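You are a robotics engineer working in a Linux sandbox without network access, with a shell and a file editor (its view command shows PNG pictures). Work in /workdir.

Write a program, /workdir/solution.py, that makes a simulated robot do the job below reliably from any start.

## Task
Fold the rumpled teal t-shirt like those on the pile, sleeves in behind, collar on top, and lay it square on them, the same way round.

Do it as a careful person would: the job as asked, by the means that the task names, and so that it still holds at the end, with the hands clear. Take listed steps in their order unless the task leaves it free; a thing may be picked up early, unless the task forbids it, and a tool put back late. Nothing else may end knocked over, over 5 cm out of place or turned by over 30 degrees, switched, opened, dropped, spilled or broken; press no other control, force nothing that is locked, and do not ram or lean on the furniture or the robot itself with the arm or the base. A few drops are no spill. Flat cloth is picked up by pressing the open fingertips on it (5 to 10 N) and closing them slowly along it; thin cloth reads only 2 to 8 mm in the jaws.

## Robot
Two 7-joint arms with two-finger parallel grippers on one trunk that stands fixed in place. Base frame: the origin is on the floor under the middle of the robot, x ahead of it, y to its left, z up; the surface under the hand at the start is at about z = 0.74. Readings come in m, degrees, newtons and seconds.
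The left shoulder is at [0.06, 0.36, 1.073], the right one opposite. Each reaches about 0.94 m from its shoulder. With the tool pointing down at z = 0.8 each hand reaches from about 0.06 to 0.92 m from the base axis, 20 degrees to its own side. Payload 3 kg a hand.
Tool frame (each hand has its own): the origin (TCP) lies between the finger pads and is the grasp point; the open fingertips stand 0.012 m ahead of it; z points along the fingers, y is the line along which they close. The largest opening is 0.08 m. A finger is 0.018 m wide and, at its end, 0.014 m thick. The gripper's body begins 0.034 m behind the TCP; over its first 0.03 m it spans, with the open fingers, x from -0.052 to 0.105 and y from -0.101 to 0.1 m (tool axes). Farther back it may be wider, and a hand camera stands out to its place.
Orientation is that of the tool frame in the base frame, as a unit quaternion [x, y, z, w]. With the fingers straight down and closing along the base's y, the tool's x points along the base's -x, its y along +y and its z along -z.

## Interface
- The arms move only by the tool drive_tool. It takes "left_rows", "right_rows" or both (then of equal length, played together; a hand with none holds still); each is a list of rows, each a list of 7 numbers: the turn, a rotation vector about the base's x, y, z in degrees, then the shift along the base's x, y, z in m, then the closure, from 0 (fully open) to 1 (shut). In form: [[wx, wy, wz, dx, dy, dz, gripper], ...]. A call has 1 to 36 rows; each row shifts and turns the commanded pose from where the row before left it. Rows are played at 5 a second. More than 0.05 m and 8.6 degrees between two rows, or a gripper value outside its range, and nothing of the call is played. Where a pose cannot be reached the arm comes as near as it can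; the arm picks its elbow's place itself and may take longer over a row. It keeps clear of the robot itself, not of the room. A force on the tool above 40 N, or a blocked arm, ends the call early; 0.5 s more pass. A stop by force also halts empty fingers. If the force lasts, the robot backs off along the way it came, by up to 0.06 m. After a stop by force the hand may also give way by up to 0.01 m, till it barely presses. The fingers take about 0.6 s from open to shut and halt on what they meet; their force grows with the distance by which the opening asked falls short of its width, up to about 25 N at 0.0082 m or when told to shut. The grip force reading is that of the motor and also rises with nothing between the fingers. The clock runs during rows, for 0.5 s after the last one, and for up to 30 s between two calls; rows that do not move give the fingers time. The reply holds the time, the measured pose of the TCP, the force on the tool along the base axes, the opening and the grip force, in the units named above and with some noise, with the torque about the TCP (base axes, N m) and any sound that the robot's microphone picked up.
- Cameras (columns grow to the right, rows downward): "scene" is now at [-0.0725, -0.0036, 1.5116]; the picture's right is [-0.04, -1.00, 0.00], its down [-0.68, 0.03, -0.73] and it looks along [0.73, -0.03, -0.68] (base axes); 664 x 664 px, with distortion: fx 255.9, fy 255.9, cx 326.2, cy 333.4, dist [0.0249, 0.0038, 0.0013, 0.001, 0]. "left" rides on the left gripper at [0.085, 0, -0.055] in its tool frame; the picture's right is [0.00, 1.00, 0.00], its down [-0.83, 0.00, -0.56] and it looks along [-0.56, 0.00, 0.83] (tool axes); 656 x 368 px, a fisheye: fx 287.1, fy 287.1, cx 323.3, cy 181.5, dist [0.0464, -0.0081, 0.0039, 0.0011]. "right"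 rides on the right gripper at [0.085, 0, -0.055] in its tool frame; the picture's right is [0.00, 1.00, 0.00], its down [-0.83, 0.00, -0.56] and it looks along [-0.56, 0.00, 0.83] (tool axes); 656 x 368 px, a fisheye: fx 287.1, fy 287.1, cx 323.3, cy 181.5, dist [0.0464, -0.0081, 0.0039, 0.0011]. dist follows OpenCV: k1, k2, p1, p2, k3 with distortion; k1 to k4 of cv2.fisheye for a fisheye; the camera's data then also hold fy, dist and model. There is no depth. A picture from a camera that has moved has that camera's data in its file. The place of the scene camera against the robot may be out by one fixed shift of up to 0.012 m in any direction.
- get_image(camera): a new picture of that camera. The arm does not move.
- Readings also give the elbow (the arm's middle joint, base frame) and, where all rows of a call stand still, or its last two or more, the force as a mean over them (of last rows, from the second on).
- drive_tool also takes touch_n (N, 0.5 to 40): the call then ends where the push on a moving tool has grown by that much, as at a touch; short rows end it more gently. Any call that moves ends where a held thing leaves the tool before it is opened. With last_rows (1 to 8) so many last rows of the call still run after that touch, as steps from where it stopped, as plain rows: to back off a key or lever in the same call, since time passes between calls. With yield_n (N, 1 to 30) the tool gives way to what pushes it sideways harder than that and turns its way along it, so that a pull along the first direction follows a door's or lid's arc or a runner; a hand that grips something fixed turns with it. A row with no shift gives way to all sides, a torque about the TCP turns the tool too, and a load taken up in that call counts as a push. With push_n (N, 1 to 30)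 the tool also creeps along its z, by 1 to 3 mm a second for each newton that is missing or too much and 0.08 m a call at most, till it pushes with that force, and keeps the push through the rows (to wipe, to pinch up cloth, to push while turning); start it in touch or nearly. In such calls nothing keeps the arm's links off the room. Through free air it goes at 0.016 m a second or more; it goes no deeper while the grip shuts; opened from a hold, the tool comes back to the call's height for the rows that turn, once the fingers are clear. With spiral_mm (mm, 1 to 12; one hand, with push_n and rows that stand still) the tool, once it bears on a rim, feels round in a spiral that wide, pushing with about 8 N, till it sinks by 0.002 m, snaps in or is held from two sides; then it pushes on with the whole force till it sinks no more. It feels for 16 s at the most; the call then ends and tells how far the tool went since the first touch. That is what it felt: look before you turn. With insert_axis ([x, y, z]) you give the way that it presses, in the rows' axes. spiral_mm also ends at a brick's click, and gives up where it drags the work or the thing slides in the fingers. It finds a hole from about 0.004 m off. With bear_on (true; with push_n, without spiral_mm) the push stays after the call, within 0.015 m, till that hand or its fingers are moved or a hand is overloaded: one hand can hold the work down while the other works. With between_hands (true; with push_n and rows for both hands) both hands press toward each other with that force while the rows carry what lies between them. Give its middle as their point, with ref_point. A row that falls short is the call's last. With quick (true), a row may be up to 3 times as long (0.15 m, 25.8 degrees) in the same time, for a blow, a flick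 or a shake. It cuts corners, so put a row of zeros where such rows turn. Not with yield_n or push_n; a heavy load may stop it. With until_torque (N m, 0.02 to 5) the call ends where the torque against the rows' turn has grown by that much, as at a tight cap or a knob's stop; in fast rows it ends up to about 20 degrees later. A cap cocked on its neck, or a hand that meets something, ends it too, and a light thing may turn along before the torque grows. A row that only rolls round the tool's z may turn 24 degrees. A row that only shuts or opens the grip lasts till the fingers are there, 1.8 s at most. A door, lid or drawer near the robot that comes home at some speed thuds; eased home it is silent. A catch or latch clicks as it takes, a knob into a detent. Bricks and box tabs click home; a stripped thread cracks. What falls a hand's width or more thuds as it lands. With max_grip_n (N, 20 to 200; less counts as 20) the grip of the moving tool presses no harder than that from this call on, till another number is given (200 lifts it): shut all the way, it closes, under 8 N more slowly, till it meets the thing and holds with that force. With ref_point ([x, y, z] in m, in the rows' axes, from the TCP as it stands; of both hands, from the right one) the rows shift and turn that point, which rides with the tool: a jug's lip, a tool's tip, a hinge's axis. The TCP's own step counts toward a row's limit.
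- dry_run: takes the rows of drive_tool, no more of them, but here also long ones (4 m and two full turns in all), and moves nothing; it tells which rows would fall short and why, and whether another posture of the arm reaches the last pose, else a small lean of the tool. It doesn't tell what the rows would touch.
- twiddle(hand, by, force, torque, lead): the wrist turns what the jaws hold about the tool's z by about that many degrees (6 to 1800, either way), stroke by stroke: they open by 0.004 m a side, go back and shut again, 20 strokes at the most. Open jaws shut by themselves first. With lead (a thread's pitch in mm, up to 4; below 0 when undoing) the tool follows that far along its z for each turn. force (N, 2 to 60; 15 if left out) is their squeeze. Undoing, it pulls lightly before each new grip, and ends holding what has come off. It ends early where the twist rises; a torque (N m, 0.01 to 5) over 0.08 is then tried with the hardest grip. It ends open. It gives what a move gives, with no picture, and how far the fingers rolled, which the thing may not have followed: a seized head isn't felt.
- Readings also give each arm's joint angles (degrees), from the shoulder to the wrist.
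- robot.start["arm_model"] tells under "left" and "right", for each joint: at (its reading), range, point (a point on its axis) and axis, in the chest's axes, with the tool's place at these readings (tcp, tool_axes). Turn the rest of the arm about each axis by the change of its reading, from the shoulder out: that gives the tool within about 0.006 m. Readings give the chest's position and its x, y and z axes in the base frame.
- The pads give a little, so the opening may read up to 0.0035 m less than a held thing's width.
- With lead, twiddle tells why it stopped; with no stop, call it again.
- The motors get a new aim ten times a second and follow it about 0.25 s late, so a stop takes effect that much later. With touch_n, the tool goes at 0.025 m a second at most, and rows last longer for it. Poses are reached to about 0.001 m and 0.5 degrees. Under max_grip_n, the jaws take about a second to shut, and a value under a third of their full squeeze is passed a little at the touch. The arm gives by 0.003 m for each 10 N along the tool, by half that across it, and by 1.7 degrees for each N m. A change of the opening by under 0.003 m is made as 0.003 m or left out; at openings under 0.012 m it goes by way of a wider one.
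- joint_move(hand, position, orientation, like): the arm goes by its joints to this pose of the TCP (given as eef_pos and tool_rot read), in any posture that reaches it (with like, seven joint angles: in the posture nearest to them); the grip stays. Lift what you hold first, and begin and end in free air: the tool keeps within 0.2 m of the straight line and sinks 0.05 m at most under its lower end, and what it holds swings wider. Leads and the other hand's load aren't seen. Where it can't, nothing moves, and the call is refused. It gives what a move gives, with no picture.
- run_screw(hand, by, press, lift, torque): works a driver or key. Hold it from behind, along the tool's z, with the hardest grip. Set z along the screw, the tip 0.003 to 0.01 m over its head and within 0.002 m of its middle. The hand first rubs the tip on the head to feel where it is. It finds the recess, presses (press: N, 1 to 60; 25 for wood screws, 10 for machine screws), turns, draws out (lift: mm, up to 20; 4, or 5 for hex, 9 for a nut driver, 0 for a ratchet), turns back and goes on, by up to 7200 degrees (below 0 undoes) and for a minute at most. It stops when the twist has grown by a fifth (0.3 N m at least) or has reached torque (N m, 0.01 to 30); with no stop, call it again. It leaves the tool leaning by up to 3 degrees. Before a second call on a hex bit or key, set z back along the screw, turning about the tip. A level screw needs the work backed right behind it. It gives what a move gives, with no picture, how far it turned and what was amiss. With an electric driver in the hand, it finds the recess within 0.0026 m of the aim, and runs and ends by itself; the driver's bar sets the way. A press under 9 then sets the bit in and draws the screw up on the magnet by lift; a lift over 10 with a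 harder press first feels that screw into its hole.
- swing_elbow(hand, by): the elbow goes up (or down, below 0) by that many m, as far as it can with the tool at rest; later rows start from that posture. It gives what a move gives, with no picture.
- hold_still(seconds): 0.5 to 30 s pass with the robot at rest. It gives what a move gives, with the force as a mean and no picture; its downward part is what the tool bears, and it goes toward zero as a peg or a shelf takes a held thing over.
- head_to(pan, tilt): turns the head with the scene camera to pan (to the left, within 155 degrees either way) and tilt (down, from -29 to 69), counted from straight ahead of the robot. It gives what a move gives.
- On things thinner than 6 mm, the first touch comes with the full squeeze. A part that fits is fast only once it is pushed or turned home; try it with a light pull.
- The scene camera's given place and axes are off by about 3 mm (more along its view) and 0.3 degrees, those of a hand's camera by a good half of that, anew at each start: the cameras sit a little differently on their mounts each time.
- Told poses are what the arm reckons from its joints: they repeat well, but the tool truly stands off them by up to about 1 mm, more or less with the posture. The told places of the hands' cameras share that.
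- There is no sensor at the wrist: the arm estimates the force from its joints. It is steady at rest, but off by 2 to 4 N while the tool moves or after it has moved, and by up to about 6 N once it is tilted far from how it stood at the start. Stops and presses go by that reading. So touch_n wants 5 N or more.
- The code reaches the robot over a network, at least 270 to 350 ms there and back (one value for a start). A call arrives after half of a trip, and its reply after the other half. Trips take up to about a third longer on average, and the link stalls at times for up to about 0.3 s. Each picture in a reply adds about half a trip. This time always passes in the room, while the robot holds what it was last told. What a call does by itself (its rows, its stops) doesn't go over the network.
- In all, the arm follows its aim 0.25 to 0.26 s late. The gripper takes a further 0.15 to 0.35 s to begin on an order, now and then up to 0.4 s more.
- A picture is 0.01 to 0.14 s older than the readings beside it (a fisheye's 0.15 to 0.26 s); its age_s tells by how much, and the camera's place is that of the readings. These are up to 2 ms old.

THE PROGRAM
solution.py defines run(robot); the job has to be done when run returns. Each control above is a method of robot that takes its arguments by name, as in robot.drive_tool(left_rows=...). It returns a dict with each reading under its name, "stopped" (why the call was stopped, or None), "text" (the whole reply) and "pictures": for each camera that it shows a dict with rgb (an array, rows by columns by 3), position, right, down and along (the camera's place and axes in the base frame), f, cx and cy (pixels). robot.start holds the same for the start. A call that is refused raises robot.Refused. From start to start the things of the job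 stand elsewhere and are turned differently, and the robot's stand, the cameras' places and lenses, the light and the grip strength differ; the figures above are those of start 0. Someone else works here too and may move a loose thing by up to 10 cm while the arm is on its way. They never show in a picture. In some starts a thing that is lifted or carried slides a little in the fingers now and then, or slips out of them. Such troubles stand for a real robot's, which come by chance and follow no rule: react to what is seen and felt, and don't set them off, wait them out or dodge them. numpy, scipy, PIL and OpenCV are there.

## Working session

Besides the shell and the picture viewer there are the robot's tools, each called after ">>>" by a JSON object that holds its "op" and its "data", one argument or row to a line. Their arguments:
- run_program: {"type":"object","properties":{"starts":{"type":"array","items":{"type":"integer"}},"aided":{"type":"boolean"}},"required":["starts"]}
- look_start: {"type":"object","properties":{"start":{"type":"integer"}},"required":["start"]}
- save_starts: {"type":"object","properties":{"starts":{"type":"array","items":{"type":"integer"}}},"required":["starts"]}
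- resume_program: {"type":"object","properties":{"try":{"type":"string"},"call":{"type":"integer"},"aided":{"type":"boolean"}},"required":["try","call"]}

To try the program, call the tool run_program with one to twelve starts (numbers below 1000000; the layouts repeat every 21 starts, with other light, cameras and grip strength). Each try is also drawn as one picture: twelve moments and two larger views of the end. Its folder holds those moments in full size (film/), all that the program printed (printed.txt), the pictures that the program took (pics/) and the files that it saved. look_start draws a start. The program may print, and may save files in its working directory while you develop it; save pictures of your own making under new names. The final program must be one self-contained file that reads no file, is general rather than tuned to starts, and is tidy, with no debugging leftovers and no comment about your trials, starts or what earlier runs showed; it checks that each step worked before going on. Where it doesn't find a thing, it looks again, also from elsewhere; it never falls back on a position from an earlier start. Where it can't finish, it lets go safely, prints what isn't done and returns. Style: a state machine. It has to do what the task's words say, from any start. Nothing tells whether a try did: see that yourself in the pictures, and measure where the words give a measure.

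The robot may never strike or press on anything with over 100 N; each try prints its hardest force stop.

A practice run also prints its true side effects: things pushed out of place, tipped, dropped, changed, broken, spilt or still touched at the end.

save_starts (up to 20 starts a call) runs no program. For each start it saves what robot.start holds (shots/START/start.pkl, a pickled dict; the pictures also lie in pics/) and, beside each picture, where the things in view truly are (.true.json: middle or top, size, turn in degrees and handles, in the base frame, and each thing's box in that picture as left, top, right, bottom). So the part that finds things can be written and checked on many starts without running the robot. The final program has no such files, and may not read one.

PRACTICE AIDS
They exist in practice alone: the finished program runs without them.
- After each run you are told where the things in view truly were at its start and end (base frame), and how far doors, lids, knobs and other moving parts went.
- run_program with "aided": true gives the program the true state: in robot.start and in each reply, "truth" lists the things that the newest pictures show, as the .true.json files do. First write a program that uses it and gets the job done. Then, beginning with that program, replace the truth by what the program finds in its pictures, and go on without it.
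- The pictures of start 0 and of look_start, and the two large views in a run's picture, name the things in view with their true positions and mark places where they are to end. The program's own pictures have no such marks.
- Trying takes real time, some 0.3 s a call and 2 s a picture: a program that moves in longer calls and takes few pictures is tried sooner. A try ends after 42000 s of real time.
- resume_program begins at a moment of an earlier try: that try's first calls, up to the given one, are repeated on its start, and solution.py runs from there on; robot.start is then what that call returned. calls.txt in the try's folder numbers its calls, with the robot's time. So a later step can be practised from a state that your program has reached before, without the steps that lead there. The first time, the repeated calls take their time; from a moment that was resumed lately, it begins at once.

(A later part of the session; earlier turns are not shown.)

>>> {"op": "run_program", "data": {
  "starts": [11,12,13,14,15,16,17,18,19,20,21,22],
  "aided": true
}}

```text
start 11: the program ran to its end; ended at 347 s after 130 calls; force stops 0; side effects: none; picture: runs/027_start11/film.png
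truly, at the start (base frame, m): teal school t-shirt middle [0.703, 0.033, 0.766], its own corners (two of the hem, then the upper outer ends) [[0.718, 0.022, 0.741], [0.703, 0.087, 0.741], [0.693, 0.128, 0.745], [0.744, -0.057, 0.741]], the middle of its top edge [0.737, 0.143, 0.741], 24% lying open; suede brush middle [0.583, -0.425, 0.76], turned 0.0 degrees; label feeder middle [0.794, -0.49, 0.777], turned -90.0 degrees; bootlace box middle [0.633, -0.52, 0.755], turned -5.0 degrees; dubbin pot middle [0.533, -0.52, 0.762], turned -80.0 degrees
truly, at the end (base frame, m): teal school t-shirt middle [0.77, 0.433, 0.797], its own corners (two of the hem, then the upper outer ends) [[0.884, 0.471, 0.787], [0.827, 0.412, 0.799], [0.81, 0.485, 0.802], [0.805, 0.396, 0.802]], the middle of its top edge [0.882, 0.443, 0.783], 26% lying open; suede brush middle [0.583, -0.425, 0.76], turned 0.0 degrees; dubbin pot middle [0.533, -0.52, 0.762], turned -80.0 degrees; bootlace box middle [0.633, -0.52, 0.755], turned -5.0 degrees; folded school t-shirt middle [0.79, 0.434, 0.771], turned -88.0 degrees; label feeder middle [0.794, -0.49, 0.777], turned -90.0 degrees; folded school t-shirt middle [0.792, 0.441, 0.75], turned -89.0 degrees; small brown carton left bottom flap middle [0.54, -0.695, 0.748], turned to 0.0 degrees (shut 90.0, open 0.0); small brown carton left wall middle [0.623, -0.695, 0.748], turned to 2.0 degrees (shut 90.0, open 0.0)
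truly, parts that move: small brown carton left bottom flap turns from 90 (shut) to 0 (open) degrees: 0 at the start, 0 to 0 on the way, 0 at the end; small brown carton left wall turns from 90 (shut) to 0 (open) degrees: 2 at the start, 2 to 2 on the way, 2 at the end; small brown carton front bottom flap turns from 90 (shut) to 0 (open) degrees: 0 at the start, 0 to 0 on the way, 0 at the end; small brown carton left top flap turns from 90 (shut) to 0 (open) degrees: 0 at the start, 0 to 0 on the way, 0 at the end; small brown carton front top flap turns from 90 (shut) to 0 (open) degrees: 0 at the start, 0 to 0 on the way, 0 at the end; small brown carton back bottom flap turns from 90 (shut) to 0 (open) degrees: 0 at the start, 0 to 0 on the way, 0 at the end
The shirt lies folded on the pile.

start 12: the program ran to its end; ended at 431 s after 154 calls; force stops 0; side effects: none; picture: runs/027_start12/film.png
truly, at the start (base frame, m): teal school t-shirt middle [0.691, 0.158, 0.766], its own corners (two of the hem, then the upper outer ends) [[0.709, 0.157, 0.741], [0.661, 0.203, 0.741], [0.629, 0.231, 0.745], [0.775, 0.106, 0.741]], the middle of its top edge [0.658, 0.269, 0.741], 24% lying open; suede brush middle [0.533, -0.325, 0.76], turned 0.0 degrees; label feeder middle [0.744, -0.39, 0.777], turned -90.0 degrees; bootlace box middle [0.583, -0.42, 0.755], turned -5.0 degrees; dubbin pot middle [0.483, -0.42, 0.762], turned -80.0 degrees
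truly, at the end (base frame, m): teal school t-shirt middle [0.728, 0.546, 0.796], its own corners (two of the hem, then the upper outer ends) [[0.813, 0.592, 0.785], [0.786, 0.506, 0.784], [0.781, 0.598, 0.809], [0.768, 0.528, 0.787]], the middle of its top edge [0.852, 0.551, 0.783], 28% lying open; suede brush middle [0.533, -0.325, 0.76], turned 0.0 degrees; dubbin pot middle [0.483, -0.42, 0.762], turned -80.0 degrees; bootlace box middle [0.583, -0.42, 0.755], turned -5.0 degrees; label feeder middle [0.744, -0.39, 0.777], turned -90.0 degrees; small brown carton left bottom flap middle [0.49, -0.595, 0.748], turned to 0.0 degrees (shut 90.0, open 0.0); small brown carton left wall middle [0.573, -0.595, 0.748], turned to 2.0 degrees (shut 90.0, open 0.0); folded school t-shirt middle [0.75, 0.536, 0.771], turned -89.0 degrees; folded school t-shirt middle [0.753, 0.543, 0.75], turned -89.0 degrees; small brown carton front bottom flap middle [0.486, -0.63, 0.742], turned to 0.0 degrees (shut 90.0, open 0.0); small brown carton left top flap middle [0.655, -0.595, 0.748], turned to 0.0 degrees (shut 90.0, open 0.0); small brown carton middle [0.573, -0.63, 0.742], turned -90.0 degrees; small brown carton front top flap middle [0.659, -0.63, 0.742], turned to 0.0 degrees (shut 90.0, open 0.0)
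truly, parts that move: small brown carton left bottom flap turns from 90 (shut) to 0 (open) degrees: 0 at the start, 0 to 0 on the way, 0 at the end; small brown carton left wall turns from 90 (shut) to 0 (open) degrees: 2 at the start, 2 to 2 on the way, 2 at the end; small brown carton front bottom flap turns from 90 (shut) to 0 (open) degrees: 0 at the start, 0 to 0 on the way, 0 at the end; small brown carton left top flap turns from 90 (shut) to 0 (open) degrees: 0 at the start, 0 to 0 on the way, 0 at the end; small brown carton front top flap turns from 90 (shut) to 0 (open) degrees: 0 at the start, 0 to 0 on the way, 0 at the end; small brown carton back bottom flap turns from 90 (shut) to 0 (open) degrees: 0 at the start, 0 to 0 on the way, 0 at the end; small brown carton back wall turns from 90 (shut) to 0 (open) degrees: 178 at the start, 178 to 178 on the way, 178 at the end; small brown carton back top flap turns from 90 (shut) to 0 (open) degrees: 0 at the start, 0 to 0 on the way, 0 at the end
The shirt lies folded on the pile.

start 13: the program ran to its end; ended at 385 s after 145 calls; force stops 0; side effects: none; picture: runs/027_start13/film.png
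truly, at the start (base frame, m): teal school t-shirt middle [0.714, -0.02, 0.766], its own corners (two of the hem, then the upper outer ends) [[0.731, -0.027, 0.741], [0.699, 0.032, 0.741], [0.678, 0.068, 0.745], [0.778, -0.095, 0.741]], the middle of its top edge [0.717, 0.095, 0.741], 24% lying open; suede brush middle [0.533, -0.425, 0.76], turned 0.0 degrees; folded school t-shirt middle [0.751, 0.437, 0.771], turned -89.0 degrees; label feeder middle [0.744, -0.49, 0.777], turned -90.0 degrees; folded school t-shirt middle [0.749, 0.44, 0.75], turned -91.0 degrees; bootlace box middle [0.583, -0.52, 0.755], turned -5.0 degrees; dubbin pot middle [0.483, -0.52, 0.762], turned -80.0 degrees
truly, at the end (base frame, m): teal school t-shirt middle [0.758, 0.447, 0.797], its own corners (two of the hem, then the upper outer ends) [[0.829, 0.466, 0.793], [0.817, 0.414, 0.805], [0.803, 0.502, 0.804], [0.802, 0.426, 0.796]], the middle of its top edge [0.871, 0.453, 0.77], 27% lying open; suede brush middle [0.533, -0.425, 0.76], turned 0.0 degrees; dubbin pot middle [0.483, -0.52, 0.762], turned -80.0 degrees; bootlace box middle [0.583, -0.52, 0.755], turned -5.0 degrees; label feeder middle [0.744, -0.49, 0.777], turned -90.0 degrees; folded school t-shirt middle [0.75, 0.434, 0.771], turned -89.0 degrees; folded school t-shirt middle [0.753, 0.441, 0.75], turned -89.0 degrees; small brown carton left bottom flap middle [0.49, -0.695, 0.748], turned to 0.0 degrees (shut 90.0, open 0.0); small brown carton left wall middle [0.573, -0.695, 0.748], turned to 2.0 degrees (shut 90.0, open 0.0)
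truly, parts that move: small brown carton left bottom flap turns from 90 (shut) to 0 (open) degrees: 0 at the start, 0 to 0 on the way, 0 at the end; small brown carton left wall turns from 90 (shut) to 0 (open) degrees: 2 at the start, 2 to 2 on the way, 2 at the end; small brown carton front bottom flap turns from 90 (shut) to 0 (open) degrees: 0 at the start, 0 to 0 on the way, 0 at the end; small brown carton left top flap turns from 90 (shut) to 0 (open) degrees: 0 at the start, 0 to 0 on the way, 0 at the end; small brown carton front top flap turns from 90 (shut) to 0 (open) degrees: 0 at the start, 0 to 0 on the way, 0 at the end; small brown carton back bottom flap turns from 90 (shut) to 0 (open) degrees: 0 at the start, 0 to 0 on the way, 0 at the end
The shirt lies folded on the pile.

start 14: the program ran to its end; ended at 436 s after 164 calls; force stops 0; side effects: none; picture: runs/027_start14/film.png
truly, at the start (base frame, m): teal school t-shirt middle [0.719, 0.038, 0.766], its own corners (two of the hem, then the upper outer ends) [[0.734, 0.027, 0.741], [0.717, 0.092, 0.741], [0.706, 0.132, 0.745], [0.762, -0.05, 0.741]], the middle of its top edge [0.75, 0.149, 0.741], 24% lying open; suede brush middle [0.533, -0.425, 0.76], turned 0.0 degrees; label feeder middle [0.744, -0.49, 0.777], turned -90.0 degrees; bootlace box middle [0.583, -0.52, 0.755], turned -5.0 degrees; dubbin pot middle [0.483, -0.52, 0.762], turned -80.0 degrees; folded school t-shirt middle [0.751, 0.437, 0.771], turned -89.0 degrees; folded school t-shirt middle [0.749, 0.44, 0.75], turned -91.0 degrees
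truly, at the end (base frame, m): teal school t-shirt middle [0.745, -0.16, 0.777], its own corners (two of the hem, then the upper outer ends) [[0.705, -0.099, 0.742], [0.788, -0.088, 0.742], [0.772, -0.14, 0.768], [0.78, -0.206, 0.786]], the middle of its top edge [0.821, -0.174, 0.746], 16% lying open; suede brush middle [0.533, -0.425, 0.76], turned 0.0 degrees; dubbin pot middle [0.483, -0.52, 0.762], turned -80.0 degrees; bootlace box middle [0.583, -0.52, 0.755], turned -5.0 degrees; label feeder middle [0.744, -0.49, 0.777], turned -90.0 degrees; small brown carton left bottom flap middle [0.49, -0.695, 0.748], turned to 0.0 degrees (shut 90.0, open 0.0); small brown carton left wall middle [0.573, -0.695, 0.748], turned to 2.0 degrees (shut 90.0, open 0.0)
truly, parts that move: small brown carton left bottom flap turns from 90 (shut) to 0 (open) degrees: 0 at the start, 0 to 0 on the way, 0 at the end; small brown carton left wall turns from 90 (shut) to 0 (open) degrees: 2 at the start, 2 to 2 on the way, 2 at the end; small brown carton front bottom flap turns from 90 (shut) to 0 (open) degrees: 0 at the start, 0 to 0 on the way, 0 at the end; small brown carton left top flap turns from 90 (shut) to 0 (open) degrees: 0 at the start, 0 to 0 on the way, 0 at the end; small brown carton front top flap turns from 90 (shut) to 0 (open) degrees: 0 at the start, 0 to 0 on the way, 0 at the end; small brown carton back bottom flap turns from 90 (shut) to 0 (open) degrees: 0 at the start, 0 to 0 on the way, 0 at the end
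CAP
The shirt lies folded on the pile.

start 15: the program ran to its end; ended at 352 s after 130 calls; force stops 0; side effects: none; picture: runs/027_start15/film.png
truly, at the start (base frame, m): teal school t-shirt middle [0.708, 0.084, 0.766], its own corners (two of the hem, then the upper outer ends) [[0.723, 0.072, 0.741], [0.71, 0.138, 0.741], [0.702, 0.179, 0.745], [0.746, -0.007, 0.741]], the middle of its top edge [0.747, 0.193, 0.741], 24% lying open; suede brush middle [0.533, -0.425, 0.76], turned 0.0 degrees; label feeder middle [0.744, -0.49, 0.777], turned -90.0 degrees; bootlace box middle [0.583, -0.52, 0.755], turned -5.0 degrees; dubbin pot middle [0.483, -0.52, 0.762], turned -80.0 degrees; folded school t-shirt middle [0.751, 0.437, 0.771], turned -89.0 degrees; folded school t-shirt middle [0.749, 0.44, 0.75], turned -91.0 degrees
truly, at the end (base frame, m): teal school t-shirt middle [0.737, 0.429, 0.796], its own corners (two of the hem, then the upper outer ends) [[0.837, 0.455, 0.787], [0.799, 0.408, 0.8], [0.783, 0.472, 0.801], [0.755, 0.364, 0.792]], the middle of its top edge [0.851, 0.451, 0.784], 26% lying open; suede brush middle [0.533, -0.425, 0.76], turned 0.0 degrees; dubbin pot middle [0.483, -0.52, 0.762], turned -80.0 degrees; bootlace box middle [0.583, -0.52, 0.755], turned -5.0 degrees; label feeder middle [0.744, -0.49, 0.777], turned -90.0 degrees; folded school t-shirt middle [0.753, 0.431, 0.771], turned -88.0 degrees; folded school t-shirt middle [0.756, 0.438, 0.75], turned -89.0 degrees; small brown carton left bottom flap middle [0.49, -0.695, 0.748], turned to 0.0 degrees (shut 90.0, open 0.0); small brown carton left wall middle [0.573, -0.695, 0.748], turned to 2.0 degrees (shut 90.0, open 0.0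)
truly, parts that move: small brown carton left bottom flap turns from 90 (shut) to 0 (open) degrees: 0 at the start, 0 to 0 on the way, 0 at the end; small brown carton left wall turns from 90 (shut) to 0 (open) degrees: 2 at the start, 2 to 2 on the way, 2 at the end; small brown carton front bottom flap turns from 90 (shut) to 0 (open) degrees: 0 at the start, 0 to 0 on the way, 0 at the end; small brown carton left top flap turns from 90 (shut) to 0 (open) degrees: 0 at the start, 0 to 0 on the way, 0 at the end; small brown carton front top flap turns from 90 (shut) to 0 (open) degrees: 0 at the start, 0 to 0 on the way, 0 at the end; small brown carton back bottom flap turns from 90 (shut) to 0 (open) degrees: 0 at the start, 0 to 0 on the way, 0 at the end
The shirt lies folded on the pile.

start 16: the program ran to its end; ended at 456 s after 173 calls; force stops 0; side effects: none; picture: runs/027_start16/film.png
truly, at the start (base frame, m): teal school t-shirt middle [0.707, 0.098, 0.766], its own corners (two of the hem, then the upper outer ends) [[0.723, 0.088, 0.741], [0.701, 0.151, 0.741], [0.685, 0.19, 0.745], [0.759, 0.013, 0.741]], the middle of its top edge [0.728, 0.211, 0.741], 24% lying open; suede brush middle [0.583, -0.375, 0.76], turned 0.0 degrees; dubbin pot middle [0.533, -0.47, 0.762], turned -80.0 degrees
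truly, at the end (base frame, m): teal school t-shirt middle [0.796, 0.495, 0.796], its own corners (two of the hem, then the upper outer ends) [[0.886, 0.519, 0.797], [0.873, 0.478, 0.792], [0.858, 0.535, 0.8], [0.837, 0.492, 0.786]], the middle of its top edge [0.902, 0.481, 0.783], 26% lying open; suede brush middle [0.583, -0.375, 0.76], turned 0.0 degrees; dubbin pot middle [0.533, -0.47, 0.762], turned -80.0 degrees; bootlace box middle [0.633, -0.47, 0.755], turned -5.0 degrees; label feeder middle [0.794, -0.44, 0.777], turned -90.0 degrees; folded school t-shirt middle [0.794, 0.483, 0.771], turned -88.0 degrees; folded school t-shirt middle [0.797, 0.489, 0.75], turned -88.0 degrees; small brown carton left bottom flap middle [0.54, -0.645, 0.748], turned to 0.0 degrees (shut 90.0, open 0.0); small brown carton left wall middle [0.623, -0.645, 0.748], turned to 2.0 degrees (shut 90.0, open 0.0); small brown carton left top flap middle [0.705, -0.645, 0.748], turned to 0.0 degrees (shut 90.0, open 0.0); small brown carton front bottom flap middle [0.536, -0.68, 0.742], turned to 0.0 degrees (shut 90.0, open 0.0); small brown carton middle [0.623, -0.68, 0.742], turned -90.0 degrees
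truly, parts that move: small brown carton left bottom flap turns from 90 (shut) to 0 (open) degrees: 0 at the start, 0 to 0 on the way, 0 at the end; small brown carton left wall turns from 90 (shut) to 0 (open) degrees: 2 at the start, 2 to 2 on the way, 2 at the end; small brown carton front bottom flap turns from 90 (shut) to 0 (open) degrees: 0 at the start, 0 to 0 on the way, 0 at the end; small brown carton left top flap turns from 90 (shut) to 0 (open) degrees: 0 at the start, 0 to 0 on the way, 0 at the end; small brown carton front top flap turns from 90 (shut) to 0 (open) degrees: 0 at the start, 0 to 0 on the way, 0 at the end; small brown carton back bottom flap turns from 90 (shut) to 0 (open) degrees: 0 at the start, 0 to 0 on the way, 0 at the end; small brown carton back wall turns from 90 (shut) to 0 (open) degrees: 178 at the start, 178 to 178 on the way, 178 at the end
Setback: row 4 steps farther than a row can; nothing moved
Setback: the left hand fell short by 0.223 m
Setback: the right hand fell short by 0.218 m
Setback: row 4 steps farther than a row can; nothing moved
Setback: the left hand fell short by 0.224 m
Setback: the right hand fell short by 0.194 m
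The shirt lies folded on the pile.

start 17: the program ran to its end; ended at 489 s after 183 calls; force stops 0; side effects: none; picture: runs/027_start17/film.png
truly, at the start (base frame, m): teal school t-shirt middle [0.712, -0.015, 0.766], its own corners (two of the hem, then the upper outer ends) [[0.726, -0.028, 0.741], [0.718, 0.038, 0.741], [0.712, 0.08, 0.745], [0.743, -0.108, 0.741]], the middle of its top edge [0.758, 0.091, 0.741], 24% lying open; suede brush middle [0.533, -0.425, 0.76], turned 0.0 degrees; folded school t-shirt middle [0.751, 0.437, 0.771], turned -89.0 degrees; folded school t-shirt middle [0.749, 0.44, 0.75], turned -91.0 degrees; dubbin pot middle [0.483, -0.52, 0.762], turned -80.0 degrees; bootlace box middle [0.583, -0.52, 0.755], turned -5.0 degrees; label feeder middle [0.744, -0.49, 0.777], turned -90.0 degrees
truly, at the end (base frame, m): teal school t-shirt middle [0.786, 0.028, 0.747], its own corners (two of the hem, then the upper outer ends) [[0.686, -0.139, 0.742], [0.839, -0.193, 0.741], [0.625, 0.068, 0.743], [0.676, 0.166, 0.748]], the middle of its top edge [0.832, 0.218, 0.742], 54% lying open; suede brush middle [0.533, -0.425, 0.76], turned 0.0 degrees; dubbin pot middle [0.483, -0.52, 0.762], turned -80.0 degrees; bootlace box middle [0.583, -0.52, 0.755], turned -5.0 degrees; label feeder middle [0.744, -0.49, 0.777], turned -90.0 degrees; small brown carton left bottom flap middle [0.491, -0.695, 0.748], turned to 0.0 degrees (shut 90.0, open 0.0); small brown carton left wall middle [0.573, -0.695, 0.748], turned to 2.0 degrees (shut 90.0, open 0.0)
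truly, parts that move: small brown carton left bottom flap turns from 90 (shut) to 0 (open) degrees: 0 at the start, 0 to 0 on the way, 0 at the end; small brown carton left wall turns from 90 (shut) to 0 (open) degrees: 2 at the start, 2 to 2 on the way, 2 at the end; small brown carton front bottom flap turns from 90 (shut) to 0 (open) degrees: 0 at the start, 0 to 0 on the way, 0 at the end; small brown carton left top flap turns from 90 (shut) to 0 (open) degrees: 0 at the start, 0 to 0 on the way, 0 at the end; small brown carton front top flap turns from 90 (shut) to 0 (open) degrees: 0 at the start, 0 to 0 on the way, 0 at the end; small brown carton back bottom flap turns from 90 (shut) to 0 (open) degrees: 0 at the start, 0 to 0 on the way, 0 at the end
CAP
The shirt lies folded on the pile.

start 18: the program ran to its end; ended at 383 s after 140 calls; force stops 0; side effects: none; picture: runs/027_start18/film.png
truly, at the start (base frame, m): teal school t-shirt middle [0.693, 0.17, 0.766], its own corners (two of the hem, then the upper outer ends) [[0.707, 0.157, 0.741], [0.699, 0.223, 0.741], [0.693, 0.265, 0.745], [0.725, 0.077, 0.741]], the middle of its top edge [0.738, 0.276, 0.741], 24% lying open; suede brush middle [0.533, -0.325, 0.76], turned 0.0 degrees; label feeder middle [0.744, -0.39, 0.777], turned -90.0 degrees; bootlace box middle [0.583, -0.42, 0.755], turned -5.0 degrees; dubbin pot middle [0.483, -0.42, 0.762], turned -80.0 degrees; folded school t-shirt middle [0.751, 0.537, 0.771], turned -89.0 degrees
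truly, at the end (base frame, m): teal school t-shirt middle [0.725, 0.538, 0.797], its own corners (two of the hem, then the upper outer ends) [[0.819, 0.572, 0.791], [0.793, 0.503, 0.786], [0.769, 0.588, 0.801], [0.774, 0.503, 0.792]], the middle of its top edge [0.843, 0.549, 0.783], 26% lying open; suede brush middle [0.533, -0.325, 0.76], turned 0.0 degrees; dubbin pot middle [0.483, -0.42, 0.762], turned -80.0 degrees; bootlace box middle [0.583, -0.42, 0.755], turned -5.0 degrees; label feeder middle [0.744, -0.39, 0.777], turned -90.0 degrees; small brown carton left bottom flap middle [0.49, -0.595, 0.748], turned to 0.0 degrees (shut 90.0, open 0.0); small brown carton left wall middle [0.573, -0.595, 0.748], turned to 2.0 degrees (shut 90.0, open 0.0); folded school t-shirt middle [0.745, 0.532, 0.771], turned -88.0 degrees; folded school t-shirt middle [0.748, 0.538, 0.75], turned -88.0 degrees; small brown carton front bottom flap middle [0.486, -0.63, 0.742], turned to 0.0 degrees (shut 90.0, open 0.0); small brown carton left top flap middle [0.655, -0.595, 0.748], turned to 0.0 degrees (shut 90.0, open 0.0); small brown carton middle [0.573, -0.63, 0.742], turned -90.0 degrees; small brown carton front top flap middle [0.659, -0.63, 0.742], turned to 0.0 degrees (shut 90.0, open 0.0)
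truly, parts that move: small brown carton left bottom flap turns from 90 (shut) to 0 (open) degrees: 0 at the start, 0 to 0 on the way, 0 at the end; small brown carton left wall turns from 90 (shut) to 0 (open) degrees: 2 at the start, 2 to 2 on the way, 2 at the end; small brown carton front bottom flap turns from 90 (shut) to 0 (open) degrees: 0 at the start, 0 to 0 on the way, 0 at the end; small brown carton left top flap turns from 90 (shut) to 0 (open) degrees: 0 at the start, 0 to 0 on the way, 0 at the end; small brown carton front top flap turns from 90 (shut) to 0 (open) degrees: 0 at the start, 0 to 0 on the way, 0 at the end; small brown carton back wall turns from 90 (shut) to 0 (open) degrees: 178 at the start, 178 to 178 on the way, 178 at the end; small brown carton back top flap turns from 90 (shut) to 0 (open) degrees: 0 at the start, 0 to 0 on the way, 0 at the end
The shirt lies folded on the pile.

start 19: the program ran to its end; ended at 339 s after 123 calls; force stops 0; side effects: none; picture: runs/027_start19/film.png
truly, at the start (base frame, m): teal school t-shirt middle [0.685, 0.149, 0.766], its own corners (two of the hem, then the upper outer ends) [[0.699, 0.136, 0.741], [0.688, 0.202, 0.741], [0.681, 0.244, 0.745], [0.72, 0.057, 0.741]], the middle of its top edge [0.726, 0.256, 0.741], 24% lying open; suede brush middle [0.533, -0.325, 0.76], turned 0.0 degrees; dubbin pot middle [0.483, -0.42, 0.762], turned -80.0 degrees; bootlace box middle [0.583, -0.42, 0.755], turned -5.0 degrees; folded school t-shirt middle [0.751, 0.537, 0.771], turned -89.0 degrees; label feeder middle [0.744, -0.39, 0.777], turned -90.0 degrees; folded school t-shirt middle [0.749, 0.54, 0.75], turned -91.0 degrees
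truly, at the end (base frame, m): teal school t-shirt middle [0.734, 0.53, 0.796], its own corners (two of the hem, then the upper outer ends) [[0.833, 0.55, 0.786], [0.83, 0.487, 0.787], [0.768, 0.576, 0.798], [0.752, 0.48, 0.805]], the middle of its top edge [0.845, 0.533, 0.783], 26% lying open; suede brush middle [0.533, -0.325, 0.76], turned 0.0 degrees; dubbin pot middle [0.483, -0.42, 0.762], turned -80.0 degrees; bootlace box middle [0.583, -0.42, 0.755], turned -5.0 degrees; label feeder middle [0.744, -0.39, 0.777], turned -90.0 degrees; small brown carton left bottom flap middle [0.49, -0.595, 0.748], turned to 0.0 degrees (shut 90.0, open 0.0); small brown carton left wall middle [0.573, -0.595, 0.748], turned to 2.0 degrees (shut 90.0, open 0.0); folded school t-shirt middle [0.75, 0.533, 0.771], turned -88.0 degrees; folded school t-shirt middle [0.753, 0.539, 0.75], turned -89.0 degrees; small brown carton front bottom flap middle [0.486, -0.63, 0.742], turned to 0.0 degrees (shut 90.0, open 0.0); small brown carton left top flap middle [0.655, -0.595, 0.748], turned to 0.0 degrees (shut 90.0, open 0.0); small brown carton middle [0.573, -0.63, 0.742], turned -90.0 degrees; small brown carton front top flap middle [0.659, -0.63, 0.742], turned to 0.0 degrees (shut 90.0, open 0.0)
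truly, parts that move: small brown carton left bottom flap turns from 90 (shut) to 0 (open) degrees: 0 at the start, 0 to 0 on the way, 0 at the end; small brown carton left wall turns from 90 (shut) to 0 (open) degrees: 2 at the start, 2 to 2 on the way, 2 at the end; small brown carton front bottom flap turns from 90 (shut) to 0 (open) degrees: 0 at the start, 0 to 0 on the way, 0 at the end; small brown carton left top flap turns from 90 (shut) to 0 (open) degrees: 0 at the start, 0 to 0 on the way, 0 at the end; small brown carton front top flap turns from 90 (shut) to 0 (open) degrees: 0 at the start, 0 to 0 on the way, 0 at the end; small brown carton back bottom flap turns from 90 (shut) to 0 (open) degrees: 0 at the start, 0 to 0 on the way, 0 at the end; small brown carton back wall turns from 90 (shut) to 0 (open) degrees: 178 at the start, 178 to 178 on the way, 178 at the end; small brown carton back top flap turns from 90 (shut) to 0 (open) degrees: 0 at the start, 0 to 0 on the way, 0 at the end
The shirt lies folded on the pile.

start 20: the program ran to its end; ended at 404 s after 156 calls; force stops 0; side effects: none; picture: runs/027_start20/film.png
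truly, at the start (base frame, m): teal school t-shirt middle [0.725, 0.061, 0.766], its own corners (two of the hem, then the upper outer ends) [[0.739, 0.048, 0.741], [0.731, 0.115, 0.741], [0.725, 0.156, 0.745], [0.756, -0.032, 0.741]], the middle of its top edge [0.771, 0.167, 0.741], 24% lying open; suede brush middle [0.583, -0.325, 0.76], turned 0.0 degrees; dubbin pot middle [0.533, -0.42, 0.762], turned -80.0 degrees; bootlace box middle [0.633, -0.42, 0.755], turned -5.0 degrees; label feeder middle [0.794, -0.39, 0.777], turned -90.0 degrees
truly, at the end (base frame, m): teal school t-shirt middle [0.812, 0.085, 0.75], its own corners (two of the hem, then the upper outer ends) [[0.832, -0.19, 0.749], [0.657, -0.008, 0.745], [0.785, 0.258, 0.763], [0.684, 0.087, 0.753]], the middle of its top edge [0.848, 0.242, 0.767], 47% lying open; suede brush middle [0.583, -0.325, 0.76], turned 0.0 degrees; dubbin pot middle [0.533, -0.42, 0.762], turned -80.0 degrees; bootlace box middle [0.633, -0.42, 0.755], turned -5.0 degrees; label feeder middle [0.794, -0.39, 0.777], turned -90.0 degrees; small brown carton left bottom flap middle [0.541, -0.595, 0.748], turned to 0.0 degrees (shut 90.0, open 0.0); small brown carton left wall middle [0.623, -0.595, 0.748], turned to 2.0 degrees (shut 90.0, open 0.0); small brown carton front bottom flap middle [0.537, -0.63, 0.742], turned to 0.0 degrees (shut 90.0, open 0.0); small brown carton left top flap middle [0.705, -0.595, 0.748], turned to 0.0 degrees (shut 90.0, open 0.0); small brown carton middle [0.623, -0.63, 0.742], turned -90.0 degrees; small brown carton front top flap middle [0.709, -0.63, 0.742], turned to 0.0 degrees (shut 90.0, open 0.0)
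truly, parts that move: small brown carton left bottom flap turns from 90 (shut) to 0 (open) degrees: 0 at the start, 0 to 0 on the way, 0 at the end; small brown carton left wall turns from 90 (shut) to 0 (open) degrees: 2 at the start, 2 to 2 on the way, 2 at the end; small brown carton front bottom flap turns from 90 (shut) to 0 (open) degrees: 0 at the start, 0 to 0 on the way, 0 at the end; small brown carton left top flap turns from 90 (shut) to 0 (open) degrees: 0 at the start, 0 to 0 on the way, 0 at the end; small brown carton front top flap turns from 90 (shut) to 0 (open) degrees: 0 at the start, 0 to 0 on the way, 0 at the end; small brown carton back bottom flap turns from 90 (shut) to 0 (open) degrees: 0 at the start, 0 to 0 on the way, 0 at the end; small brown carton back wall turns from 90 (shut) to 0 (open) degrees: 178 at the start, 178 to 178 on the way, 178 at the end; small brown carton back top flap turns from 90 (shut) to 0 (open) degrees: 0 at the start, 0 to 0 on the way, 0 at the end
CAP
The shirt lies folded on the pile.

start 21: the program ran to its end; ended at 458 s after 172 calls; force stops 0; side effects: none; picture: runs/027_start21/film.png
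truly, at the start (base frame, m): teal school t-shirt middle [0.711, 0.084, 0.766], its own corners (two of the hem, then the upper outer ends) [[0.727, 0.074, 0.741], [0.705, 0.137, 0.741], [0.689, 0.176, 0.745], [0.763, -0.001, 0.741]], the middle of its top edge [0.731, 0.197, 0.741], 24% lying open; suede brush middle [0.583, -0.375, 0.76], turned 0.0 degrees; dubbin pot middle [0.533, -0.47, 0.762], turned -80.0 degrees; bootlace box middle [0.633, -0.47, 0.755], turned -5.0 degrees; label feeder middle [0.794, -0.44, 0.777], turned -90.0 degrees
truly, at the end (base frame, m): teal school t-shirt middle [0.779, 0.485, 0.796], its own corners (two of the hem, then the upper outer ends) [[0.876, 0.497, 0.785], [0.862, 0.45, 0.786], [0.812, 0.535, 0.809], [0.803, 0.453, 0.801]], the middle of its top edge [0.89, 0.494, 0.783], 27% lying open; suede brush middle [0.583, -0.375, 0.76], turned 0.0 degrees; dubbin pot middle [0.533, -0.47, 0.762], turned -80.0 degrees; bootlace box middle [0.633, -0.47, 0.755], turned -5.0 degrees; label feeder middle [0.794, -0.44, 0.777], turned -90.0 degrees; folded school t-shirt middle [0.794, 0.484, 0.771], turned -88.0 degrees; folded school t-shirt middle [0.797, 0.491, 0.75], turned -89.0 degrees; small brown carton left bottom flap middle [0.54, -0.645, 0.748], turned to 0.0 degrees (shut 90.0, open 0.0); small brown carton left wall middle [0.623, -0.645, 0.748], turned to 2.0 degrees (shut 90.0, open 0.0); small brown carton left top flap middle [0.705, -0.645, 0.748], turned to 0.0 degrees (shut 90.0, open 0.0); small brown carton front bottom flap middle [0.536, -0.68, 0.742], turned to 0.0 degrees (shut 90.0, open 0.0); small brown carton middle [0.623, -0.68, 0.742], turned -90.0 degrees
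truly, parts that move: small brown carton left bottom flap turns from 90 (shut) to 0 (open) degrees: 0 at the start, 0 to 0 on the way, 0 at the end; small brown carton left wall turns from 90 (shut) to 0 (open) degrees: 2 at the start, 2 to 2 on the way, 2 at the end; small brown carton front bottom flap turns from 90 (shut) to 0 (open) degrees: 0 at the start, 0 to 0 on the way, 0 at the end; small brown carton left top flap turns from 90 (shut) to 0 (open) degrees: 0 at the start, 0 to 0 on the way, 0 at the end; small brown carton front top flap turns from 90 (shut) to 0 (open) degrees: 0 at the start, 0 to 0 on the way, 0 at the end; small brown carton back bottom flap turns from 90 (shut) to 0 (open) degrees: 0 at the start, 0 to 0 on the way, 0 at the end; small brown carton back wall turns from 90 (shut) to 0 (open) degrees: 178 at the start, 178 to 178 on the way, 178 at the end
Setback: row 4 steps farther than a row can; nothing moved
Setback: the left hand fell short by 0.224 m
Setback: the right hand fell short by 0.203 m
The shirt lies folded on the pile.

start 22: the program ran to its end; ended at 341 s after 123 calls; force stops 0; side effects: none; picture: runs/027_start22/film.png
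truly, at the start (base frame, m): teal school t-shirt middle [0.69, 0.098, 0.766], its own corners (two of the hem, then the upper outer ends) [[0.703, 0.085, 0.741], [0.696, 0.151, 0.741], [0.691, 0.193, 0.745], [0.72, 0.004, 0.741]], the middle of its top edge [0.737, 0.203, 0.741], 24% lying open; label feeder middle [0.744, -0.39, 0.777], turned -90.0 degrees; suede brush middle [0.533, -0.325, 0.76], turned 0.0 degrees; bootlace box middle [0.583, -0.42, 0.755], turned -5.0 degrees; dubbin pot middle [0.483, -0.42, 0.762], turned -80.0 degrees; folded school t-shirt middle [0.751, 0.537, 0.771], turned -89.0 degrees; folded school t-shirt middle [0.749, 0.54, 0.75], turned -91.0 degrees
truly, at the end (base frame, m): teal school t-shirt middle [0.737, 0.531, 0.796], its own corners (two of the hem, then the upper outer ends) [[0.833, 0.569, 0.79], [0.811, 0.495, 0.789], [0.777, 0.58, 0.795], [0.764, 0.49, 0.792]], the middle of its top edge [0.852, 0.543, 0.783], 27% lying open; suede brush middle [0.533, -0.325, 0.76], turned 0.0 degrees; dubbin pot middle [0.483, -0.42, 0.762], turned -80.0 degrees; bootlace box middle [0.583, -0.42, 0.755], turned -5.0 degrees; label feeder middle [0.744, -0.39, 0.777], turned -90.0 degrees; small brown carton left bottom flap middle [0.49, -0.595, 0.748], turned to 0.0 degrees (shut 90.0, open 0.0); small brown carton left wall middle [0.573, -0.595, 0.748], turned to 2.0 degrees (shut 90.0, open 0.0); folded school t-shirt middle [0.75, 0.53, 0.771], turned -88.0 degrees; folded school t-shirt middle [0.754, 0.536, 0.75], turned -88.0 degrees; small brown carton front bottom flap middle [0.486, -0.63, 0.742], turned to 0.0 degrees (shut 90.0, open 0.0); small brown carton left top flap middle [0.655, -0.595, 0.748], turned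 to 0.0 degrees (shut 90.0, open 0.0); small brown carton middle [0.573, -0.63, 0.742], turned -90.0 degrees; small brown carton front top flap middle [0.659, -0.63, 0.742], turned to 0.0 degrees (shut 90.0, open 0.0)
truly, parts that move: small brown carton left bottom flap turns from 90 (shut) to 0 (open) degrees: 0 at the start, 0 to 0 on the way, 0 at the end; small brown carton left wall turns from 90 (shut) to 0 (open) degrees: 2 at the start, 2 to 2 on the way, 2 at the end; small brown carton front bottom flap turns from 90 (shut) to 0 (open) degrees: 0 at the start, 0 to 0 on the way, 0 at the end; small brown carton left top flap turns from 90 (shut) to 0 (open) degrees: 0 at the start, 0 to 0 on the way, 0 at the end; small brown carton front top flap turns from 90 (shut) to 0 (open) degrees: 0 at the start, 0 to 0 on the way, 0 at the end; small brown carton back bottom flap turns from 90 (shut) to 0 (open) degrees: 0 at the start, 0 to 0 on the way, 0 at the end; small brown carton back wall turns from 90 (shut) to 0 (open) degrees: 178 at the start, 178 to 178 on the way, 178 at the end; small brown carton back top flap turns from 90 (shut) to 0 (open) degrees: 0 at the start, 0 to 0 on the way, 0 at the end
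The shirt lies folded on the pile.
```

```bash
cd /workdir/dev; cat dig.sh; sh dig.sh 027 11 12 13 14 15 16 | grep -v "^mat" | sed -E 's/ >(fold_near_side|fold_in_half|turn_over|lay_on_pile|fetch_pile) .*/ >\1/; s/ origin [^w]*within/ within/; s/ fill [0-9.]*//' | cut -c1-230
```

```text
# dig.sh run lanes...
r=$1; shift
for k in "$@"; do echo "== $k"; python3 - /workdir/runs/${r}_start$k/log.txt <<'P'
import sys,re
out=[];t='0';pic=''
for l in open(sys.argv[1]):
    l=l.rstrip()
    m=re.match(r'   c\d+ t=([\d.]+)',l)
    if m: t=m.group(1).split('.')[0]; continue
    if l.startswith('   c'): pic=l.split()[0][1:]; continue
    if re.match(r'state (choose|inspect|survey|trail)|lane|pile|hang|sides \(\)|try|lifted|over|laid|halved',l): continue
    if l.startswith('stage'): l='\n[p%s t%s] '%(pic,t)+l.split(' area')[0][6:]
    if l.startswith('sides'): l='S'
    l=l.replace('state ','>').replace('length ','L').replace('; the commanded pose is now the measured one','')
    l=re.sub(r" yaws \{'left': (\S+), 'right': (\S+)\} sleeve",r' \1 \2',l)
    out.append(l[:210])
print(' '.join(out))
P
done
== 11
[p7 t12] loose >take_tip L0.4157 L0.4578 >spread span 0.4578 0.5066 
[p34 t81] spread S >take_side >fold_far_side face up False -90 90 right 
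[p46 t114] loose S >take_side >fold_far_side face up True -90 90 right 
[p58 t145] loose S >take_side >fold_far_side face up False -90 90 right 
[p70 t177] one side S one side misfit 0.004319 crease 0.00723 0.0001289 wavy 0.007407 hem [0.139,0.439] cuff [0.248,0.108] within True (0.54 0.33 0.24 0.37 0.19) >fold_near_side
[p78 t197] strip box foot [0.649,0.2] -91.39 widths [0.173,0.175] L0.4321 wavy 0.003911 skew 7.055 notch 0.01298 within True (0.1 0.06 0.24) >fold_in_half
[p88 t229] packet box foot [0.644,0.055] -92.26 widths [0.183,0.187] L0.2167 wavy 0.002453 skew -1.551 notch 0.01096 within True (0.31 0.11 0.14) >turn_over
[p98 t259] turned box foot [0.586,-0.149] 2.089 widths [0.186,0.19] L0.225 wavy 0.008631 skew 4.571 notch 0.01433 mark [-0.006,0.015] within True (0.48 0.2 0.66 0.38 0.85 0.45) >fetch_pile
[p111 t289] turned box foot [0.587,-0.148] 2.005 widths [0.186,0.19] L0.2248 wavy 0.008897 skew 4.431 notch 0.01416 mark [-0.005,0.015] within True (0.48 0.21 0.68 0.37 0.85 0.42) >lay_on_pile
== 12
[p6 t10] loose >take_tip >draw_nearer 
[p13 t25] loose >take_tip L0.4005 L0.464 >spread span 0.464 0.534 
[p38 t95] spread S >take_side >fold_far_side face up False -90 90 right 
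[p50 t129] loose S >take_side >fold_far_side face up True -90 90 right 
[p62 t161] loose S >take_side >fold_far_side face up False -90 90 right 
[p74 t193] one side S one side misfit 0.006315 crease -2.01e-05 0.04083 wavy 0.007325 hem [0.098,0.437] cuff [0.248,0.12] within False (0.79 0 1.41 0.37 0.11) >take_side >fold_far_side face up True -90 90 right 
[p86 t226] loose S >take_side >fold_far_side face up False -90 90 right 
[p98 t257] one side S one side misfit 0.005336 crease -8.281e-06 0.001291 wavy 0.005798 hem [0.147,0.437] cuff [0.244,0.11] within True (0.67 0 0.04 0.29 0.1) >fold_near_side
[p106 t278] strip box foot [0.628,0.238] -91.04 widths [0.176,0.174] L0.4202 wavy 0.005159 skew 6.049 notch 0.01468 within True (0.03 0.46 0.32) >fold_in_half
[p115 t308] packet box foot [0.632,0.046] -94.02 widths [0.185,0.179] L0.215 wavy 0.00167 skew -0.443 notch 0.01491 within True (0.27 0.09 0.09) >turn_over
[p125 t341] turned box foot [0.519,-0.099] 8.982 widths [0.175,0.187] L0.2345 wavy 0.007327 skew 1.364 notch 0.01207 mark [0.006,-0.001] within True (0.04 0.42 0.56 0.11 0.08 0.07) >fetch_pile
[p136 t372] turned box foot [0.52,-0.099] 9.092 widths [0.175,0.187] L0.2342 wavy 0.007427 skew 1.809 notch 0.01185 mark [0.006,-0.001] within True (0.04 0.4 0.57 0.15 0.08 0.06) >lay_on_pile
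== 13
[p7 t12] loose >take_tip L0.4183 L0.4633 >spread span 0.4633 0.5333 
[p35 t83] spread S >take_side >fold_far_side face up False -90 90 right 
[p48 t116] loose S >take_side >fold_far_side face up True -90 90 right 
[p60 t149] loose S >take_side >fold_far_side face up False -90 90 right 
[p72 t182] one side S one side misfit 0.005489 crease 0.002037 -0.002261 wavy 0.008981 hem [0.146,0.436] cuff [0.244,0.11] within True (0.69 0.09 0.15 0.45 0.09) >fold_near_side
[p80 t202] strip box foot [0.632,0.203] -91.08 widths [0.167,0.171] L0.4233 wavy 0.008006 skew 4.889 notch 0.01475 within True (0.32 0.36 0.5) >fold_in_half
[p90 t234] packet box foot [0.634,0.048] -94.67 widths [0.177,0.174] L0.2218 wavy 0.001869 skew -1.731 notch 0.01355 within True (0.07 0.05 0.1) >turn_over
[p101 t268] turned box foot [0.538,-0.145] 2.548 widths [0.183,0.186] L0.2198 wavy 0.009519 skew 2.77 notch 0.01394 mark [-0.002,0.006] within True (0.34 0.51 0.73 0.23 0.35 0.13) >fetch_pile
[p114 t298] turned box foot [0.538,-0.145] 2.844 widths [0.183,0.187] L0.2201 wavy 0.008245 skew 2.787 notch 0.01427 mark [-0.003,0.006] within True (0.32 0.49 0.63 0.23 0.35 0.16) >lay_on_pile
== 14
[p7 t12] loose >take_tip L0.4175 L0.452 >spread span 0.452 0.5037 
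[p34 t81] spread S >take_side >fold_far_side face up False -90 90 right 
[p46 t114] loose S >take_side >fold_far_side face up True -90 90 right 
[p58 t145] loose S >take_side >fold_far_side face up False -90 90 right 
[p70 t177] one side S one side misfit 0.005416 crease 0.003835 0.01745 wavy 0.007269 hem [0.148,0.433] cuff [0.244,0.109] within True (0.68 0.17 0.47 0.36 0.03) >fold_near_side
[p78 t199] strip box foot [0.632,0.194] -91.65 widths [0.169,0.179] L0.4245 wavy 0.006859 skew 1.728 notch 0.01503 within True (0.24 0.32 0.43) >fold_in_half
[p88 t232] packet box foot [0.63,0.048] -93.11 widths [0.179,0.183] L0.2139 wavy 0.001778 skew -1.269 notch 0.01393 within True (0.21 0.17 0.1) >turn_over
[p98 t265] turned box foot [0.52,-0.149] 5.613 widths [0.178,0.19] L0.2227 wavy 0.005705 skew -1.544 notch 0.01386 mark [-0.005,0.002] within True (0.19 0.27 0.44 0.13 0.13 0.37) >fetch_pile
[p110 t295] turned box foot [0.52,-0.149] 5.429 widths [0.178,0.19] L0.2208 wavy 0.005859 skew -1.148 notch 0.01194 mark [-0.004,0.002] within True (0.19 0.37 0.45 0.1 0.13 0.27) >lay_on_pile
[p157 t413] loose >return_pile push right ([0.631,0.147] 91.7) ([0.75,0.436] 91.7) 0.6339 >return_pile returned [-0.002,0.004] 0.9425 
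[p164 t435] loose CAP
== 15
[p7 t11] loose >take_tip L0.4116 L0.4362 >spread span 0.4362 0.5062 
[p34 t83] spread S >take_side >fold_far_side face up False -90 90 right 
[p46 t115] loose S >take_side >fold_far_side face up True -90 90 right 
[p58 t146] loose S >take_side >fold_far_side face up False -90 90 right 
[p70 t178] one side S one side misfit 0.004961 crease 0.01683 0.007179 wavy 0.005689 hem [0.138,0.438] cuff [0.247,0.113] within True (0.62 0.77 0.33 0.28 0.13) >fold_near_side
[p78 t199] strip box foot [0.623,0.204] -90.09 widths [0.17,0.181] L0.4286 wavy 0.00356 skew 9.027 notch 0.009962 within True (0.2 0.18 0.22) >fold_in_half
[p88 t231] packet box foot [0.63,0.055] -90.73 widths [0.177,0.179] L0.2135 wavy 0.001584 skew -0.3564 notch 0.009692 within True (0.09 0.18 0.09) >turn_over
[p98 t263] turned box foot [0.516,-0.148] 2.361 widths [0.182,0.177] L0.222 wavy 0.006233 skew 5.837 notch 0.01275 mark [-0.006,0.01] within True (0.39 0.29 0.48 0.49 0.56 0.39) >fetch_pile
[p110 t292] turned box foot [0.516,-0.148] 2.338 widths [0.183,0.177] L0.2217 wavy 0.006233 skew 6.126 notch 0.01276 mark [-0.006,0.01] within True (0.39 0.3 0.48 0.51 0.57 0.39) >lay_on_pile
== 16
[p7 t11] loose >take_tip interrupted row 4 steps farther than a row can; nothing moved >recover interrupted the left hand fell short by 0.223 m >recover interrupted the right hand fell short by 0.218 m >recover 
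[p17 t35] loose >take_tip interrupted row 4 steps farther than a row can; nothing moved >recover interrupted the left hand fell short by 0.224 m >recover interrupted the right hand fell short by 0.194 m >recover 
[p27 t58] loose >take_tip L0.4128 L0.4355 >spread span 0.4355 0.5055 
[p52 t127] spread S >take_side >fold_far_side face up False -90 90 right 
[p64 t159] loose S >take_side >fold_far_side face up True -90 90 right 
[p76 t190] loose S >take_side >fold_far_side face up False -90 90 right 
[p88 t222] one side S one side misfit 0.005126 crease 0.0002301 -0.001183 wavy 0.004725 hem [0.147,0.438] cuff [0.248,0.11] within True (0.64 0.01 0.05 0.24 0.14) >fold_near_side
[p96 t243] strip box foot [0.639,0.201] -89.21 widths [0.182,0.174] L0.4215 wavy 0.00578 skew 0.8619 notch 0.01539 within True (0.2 0.42 0.36) >fold_in_half
[p105 t273] packet box foot [0.642,0.044] -91.11 widths [0.185,0.194] L0.212 wavy 0.001552 skew 0.08688 notch 0.01493 within True (0.51 0.29 0.09) >turn_over
[p115 t306] turned box foot [0.58,-0.142] 8.746 widths [0.181,0.175] L0.2153 wavy 0.01009 skew 7.745 notch 0.01673 mark [-0.001,0.001] within True (0.5 0.73 0.78 0.65 0.07 0.07) >fetch_pile
[p127 t337] turned box foot [0.58,-0.142] 8.837 widths [0.18,0.175] L0.2158 wavy 0.01031 skew 7.49 notch 0.01677 mark [-0.001,0.002] within True (0.49 0.7 0.79 0.62 0.1 0.05) >lay_on_pile
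```

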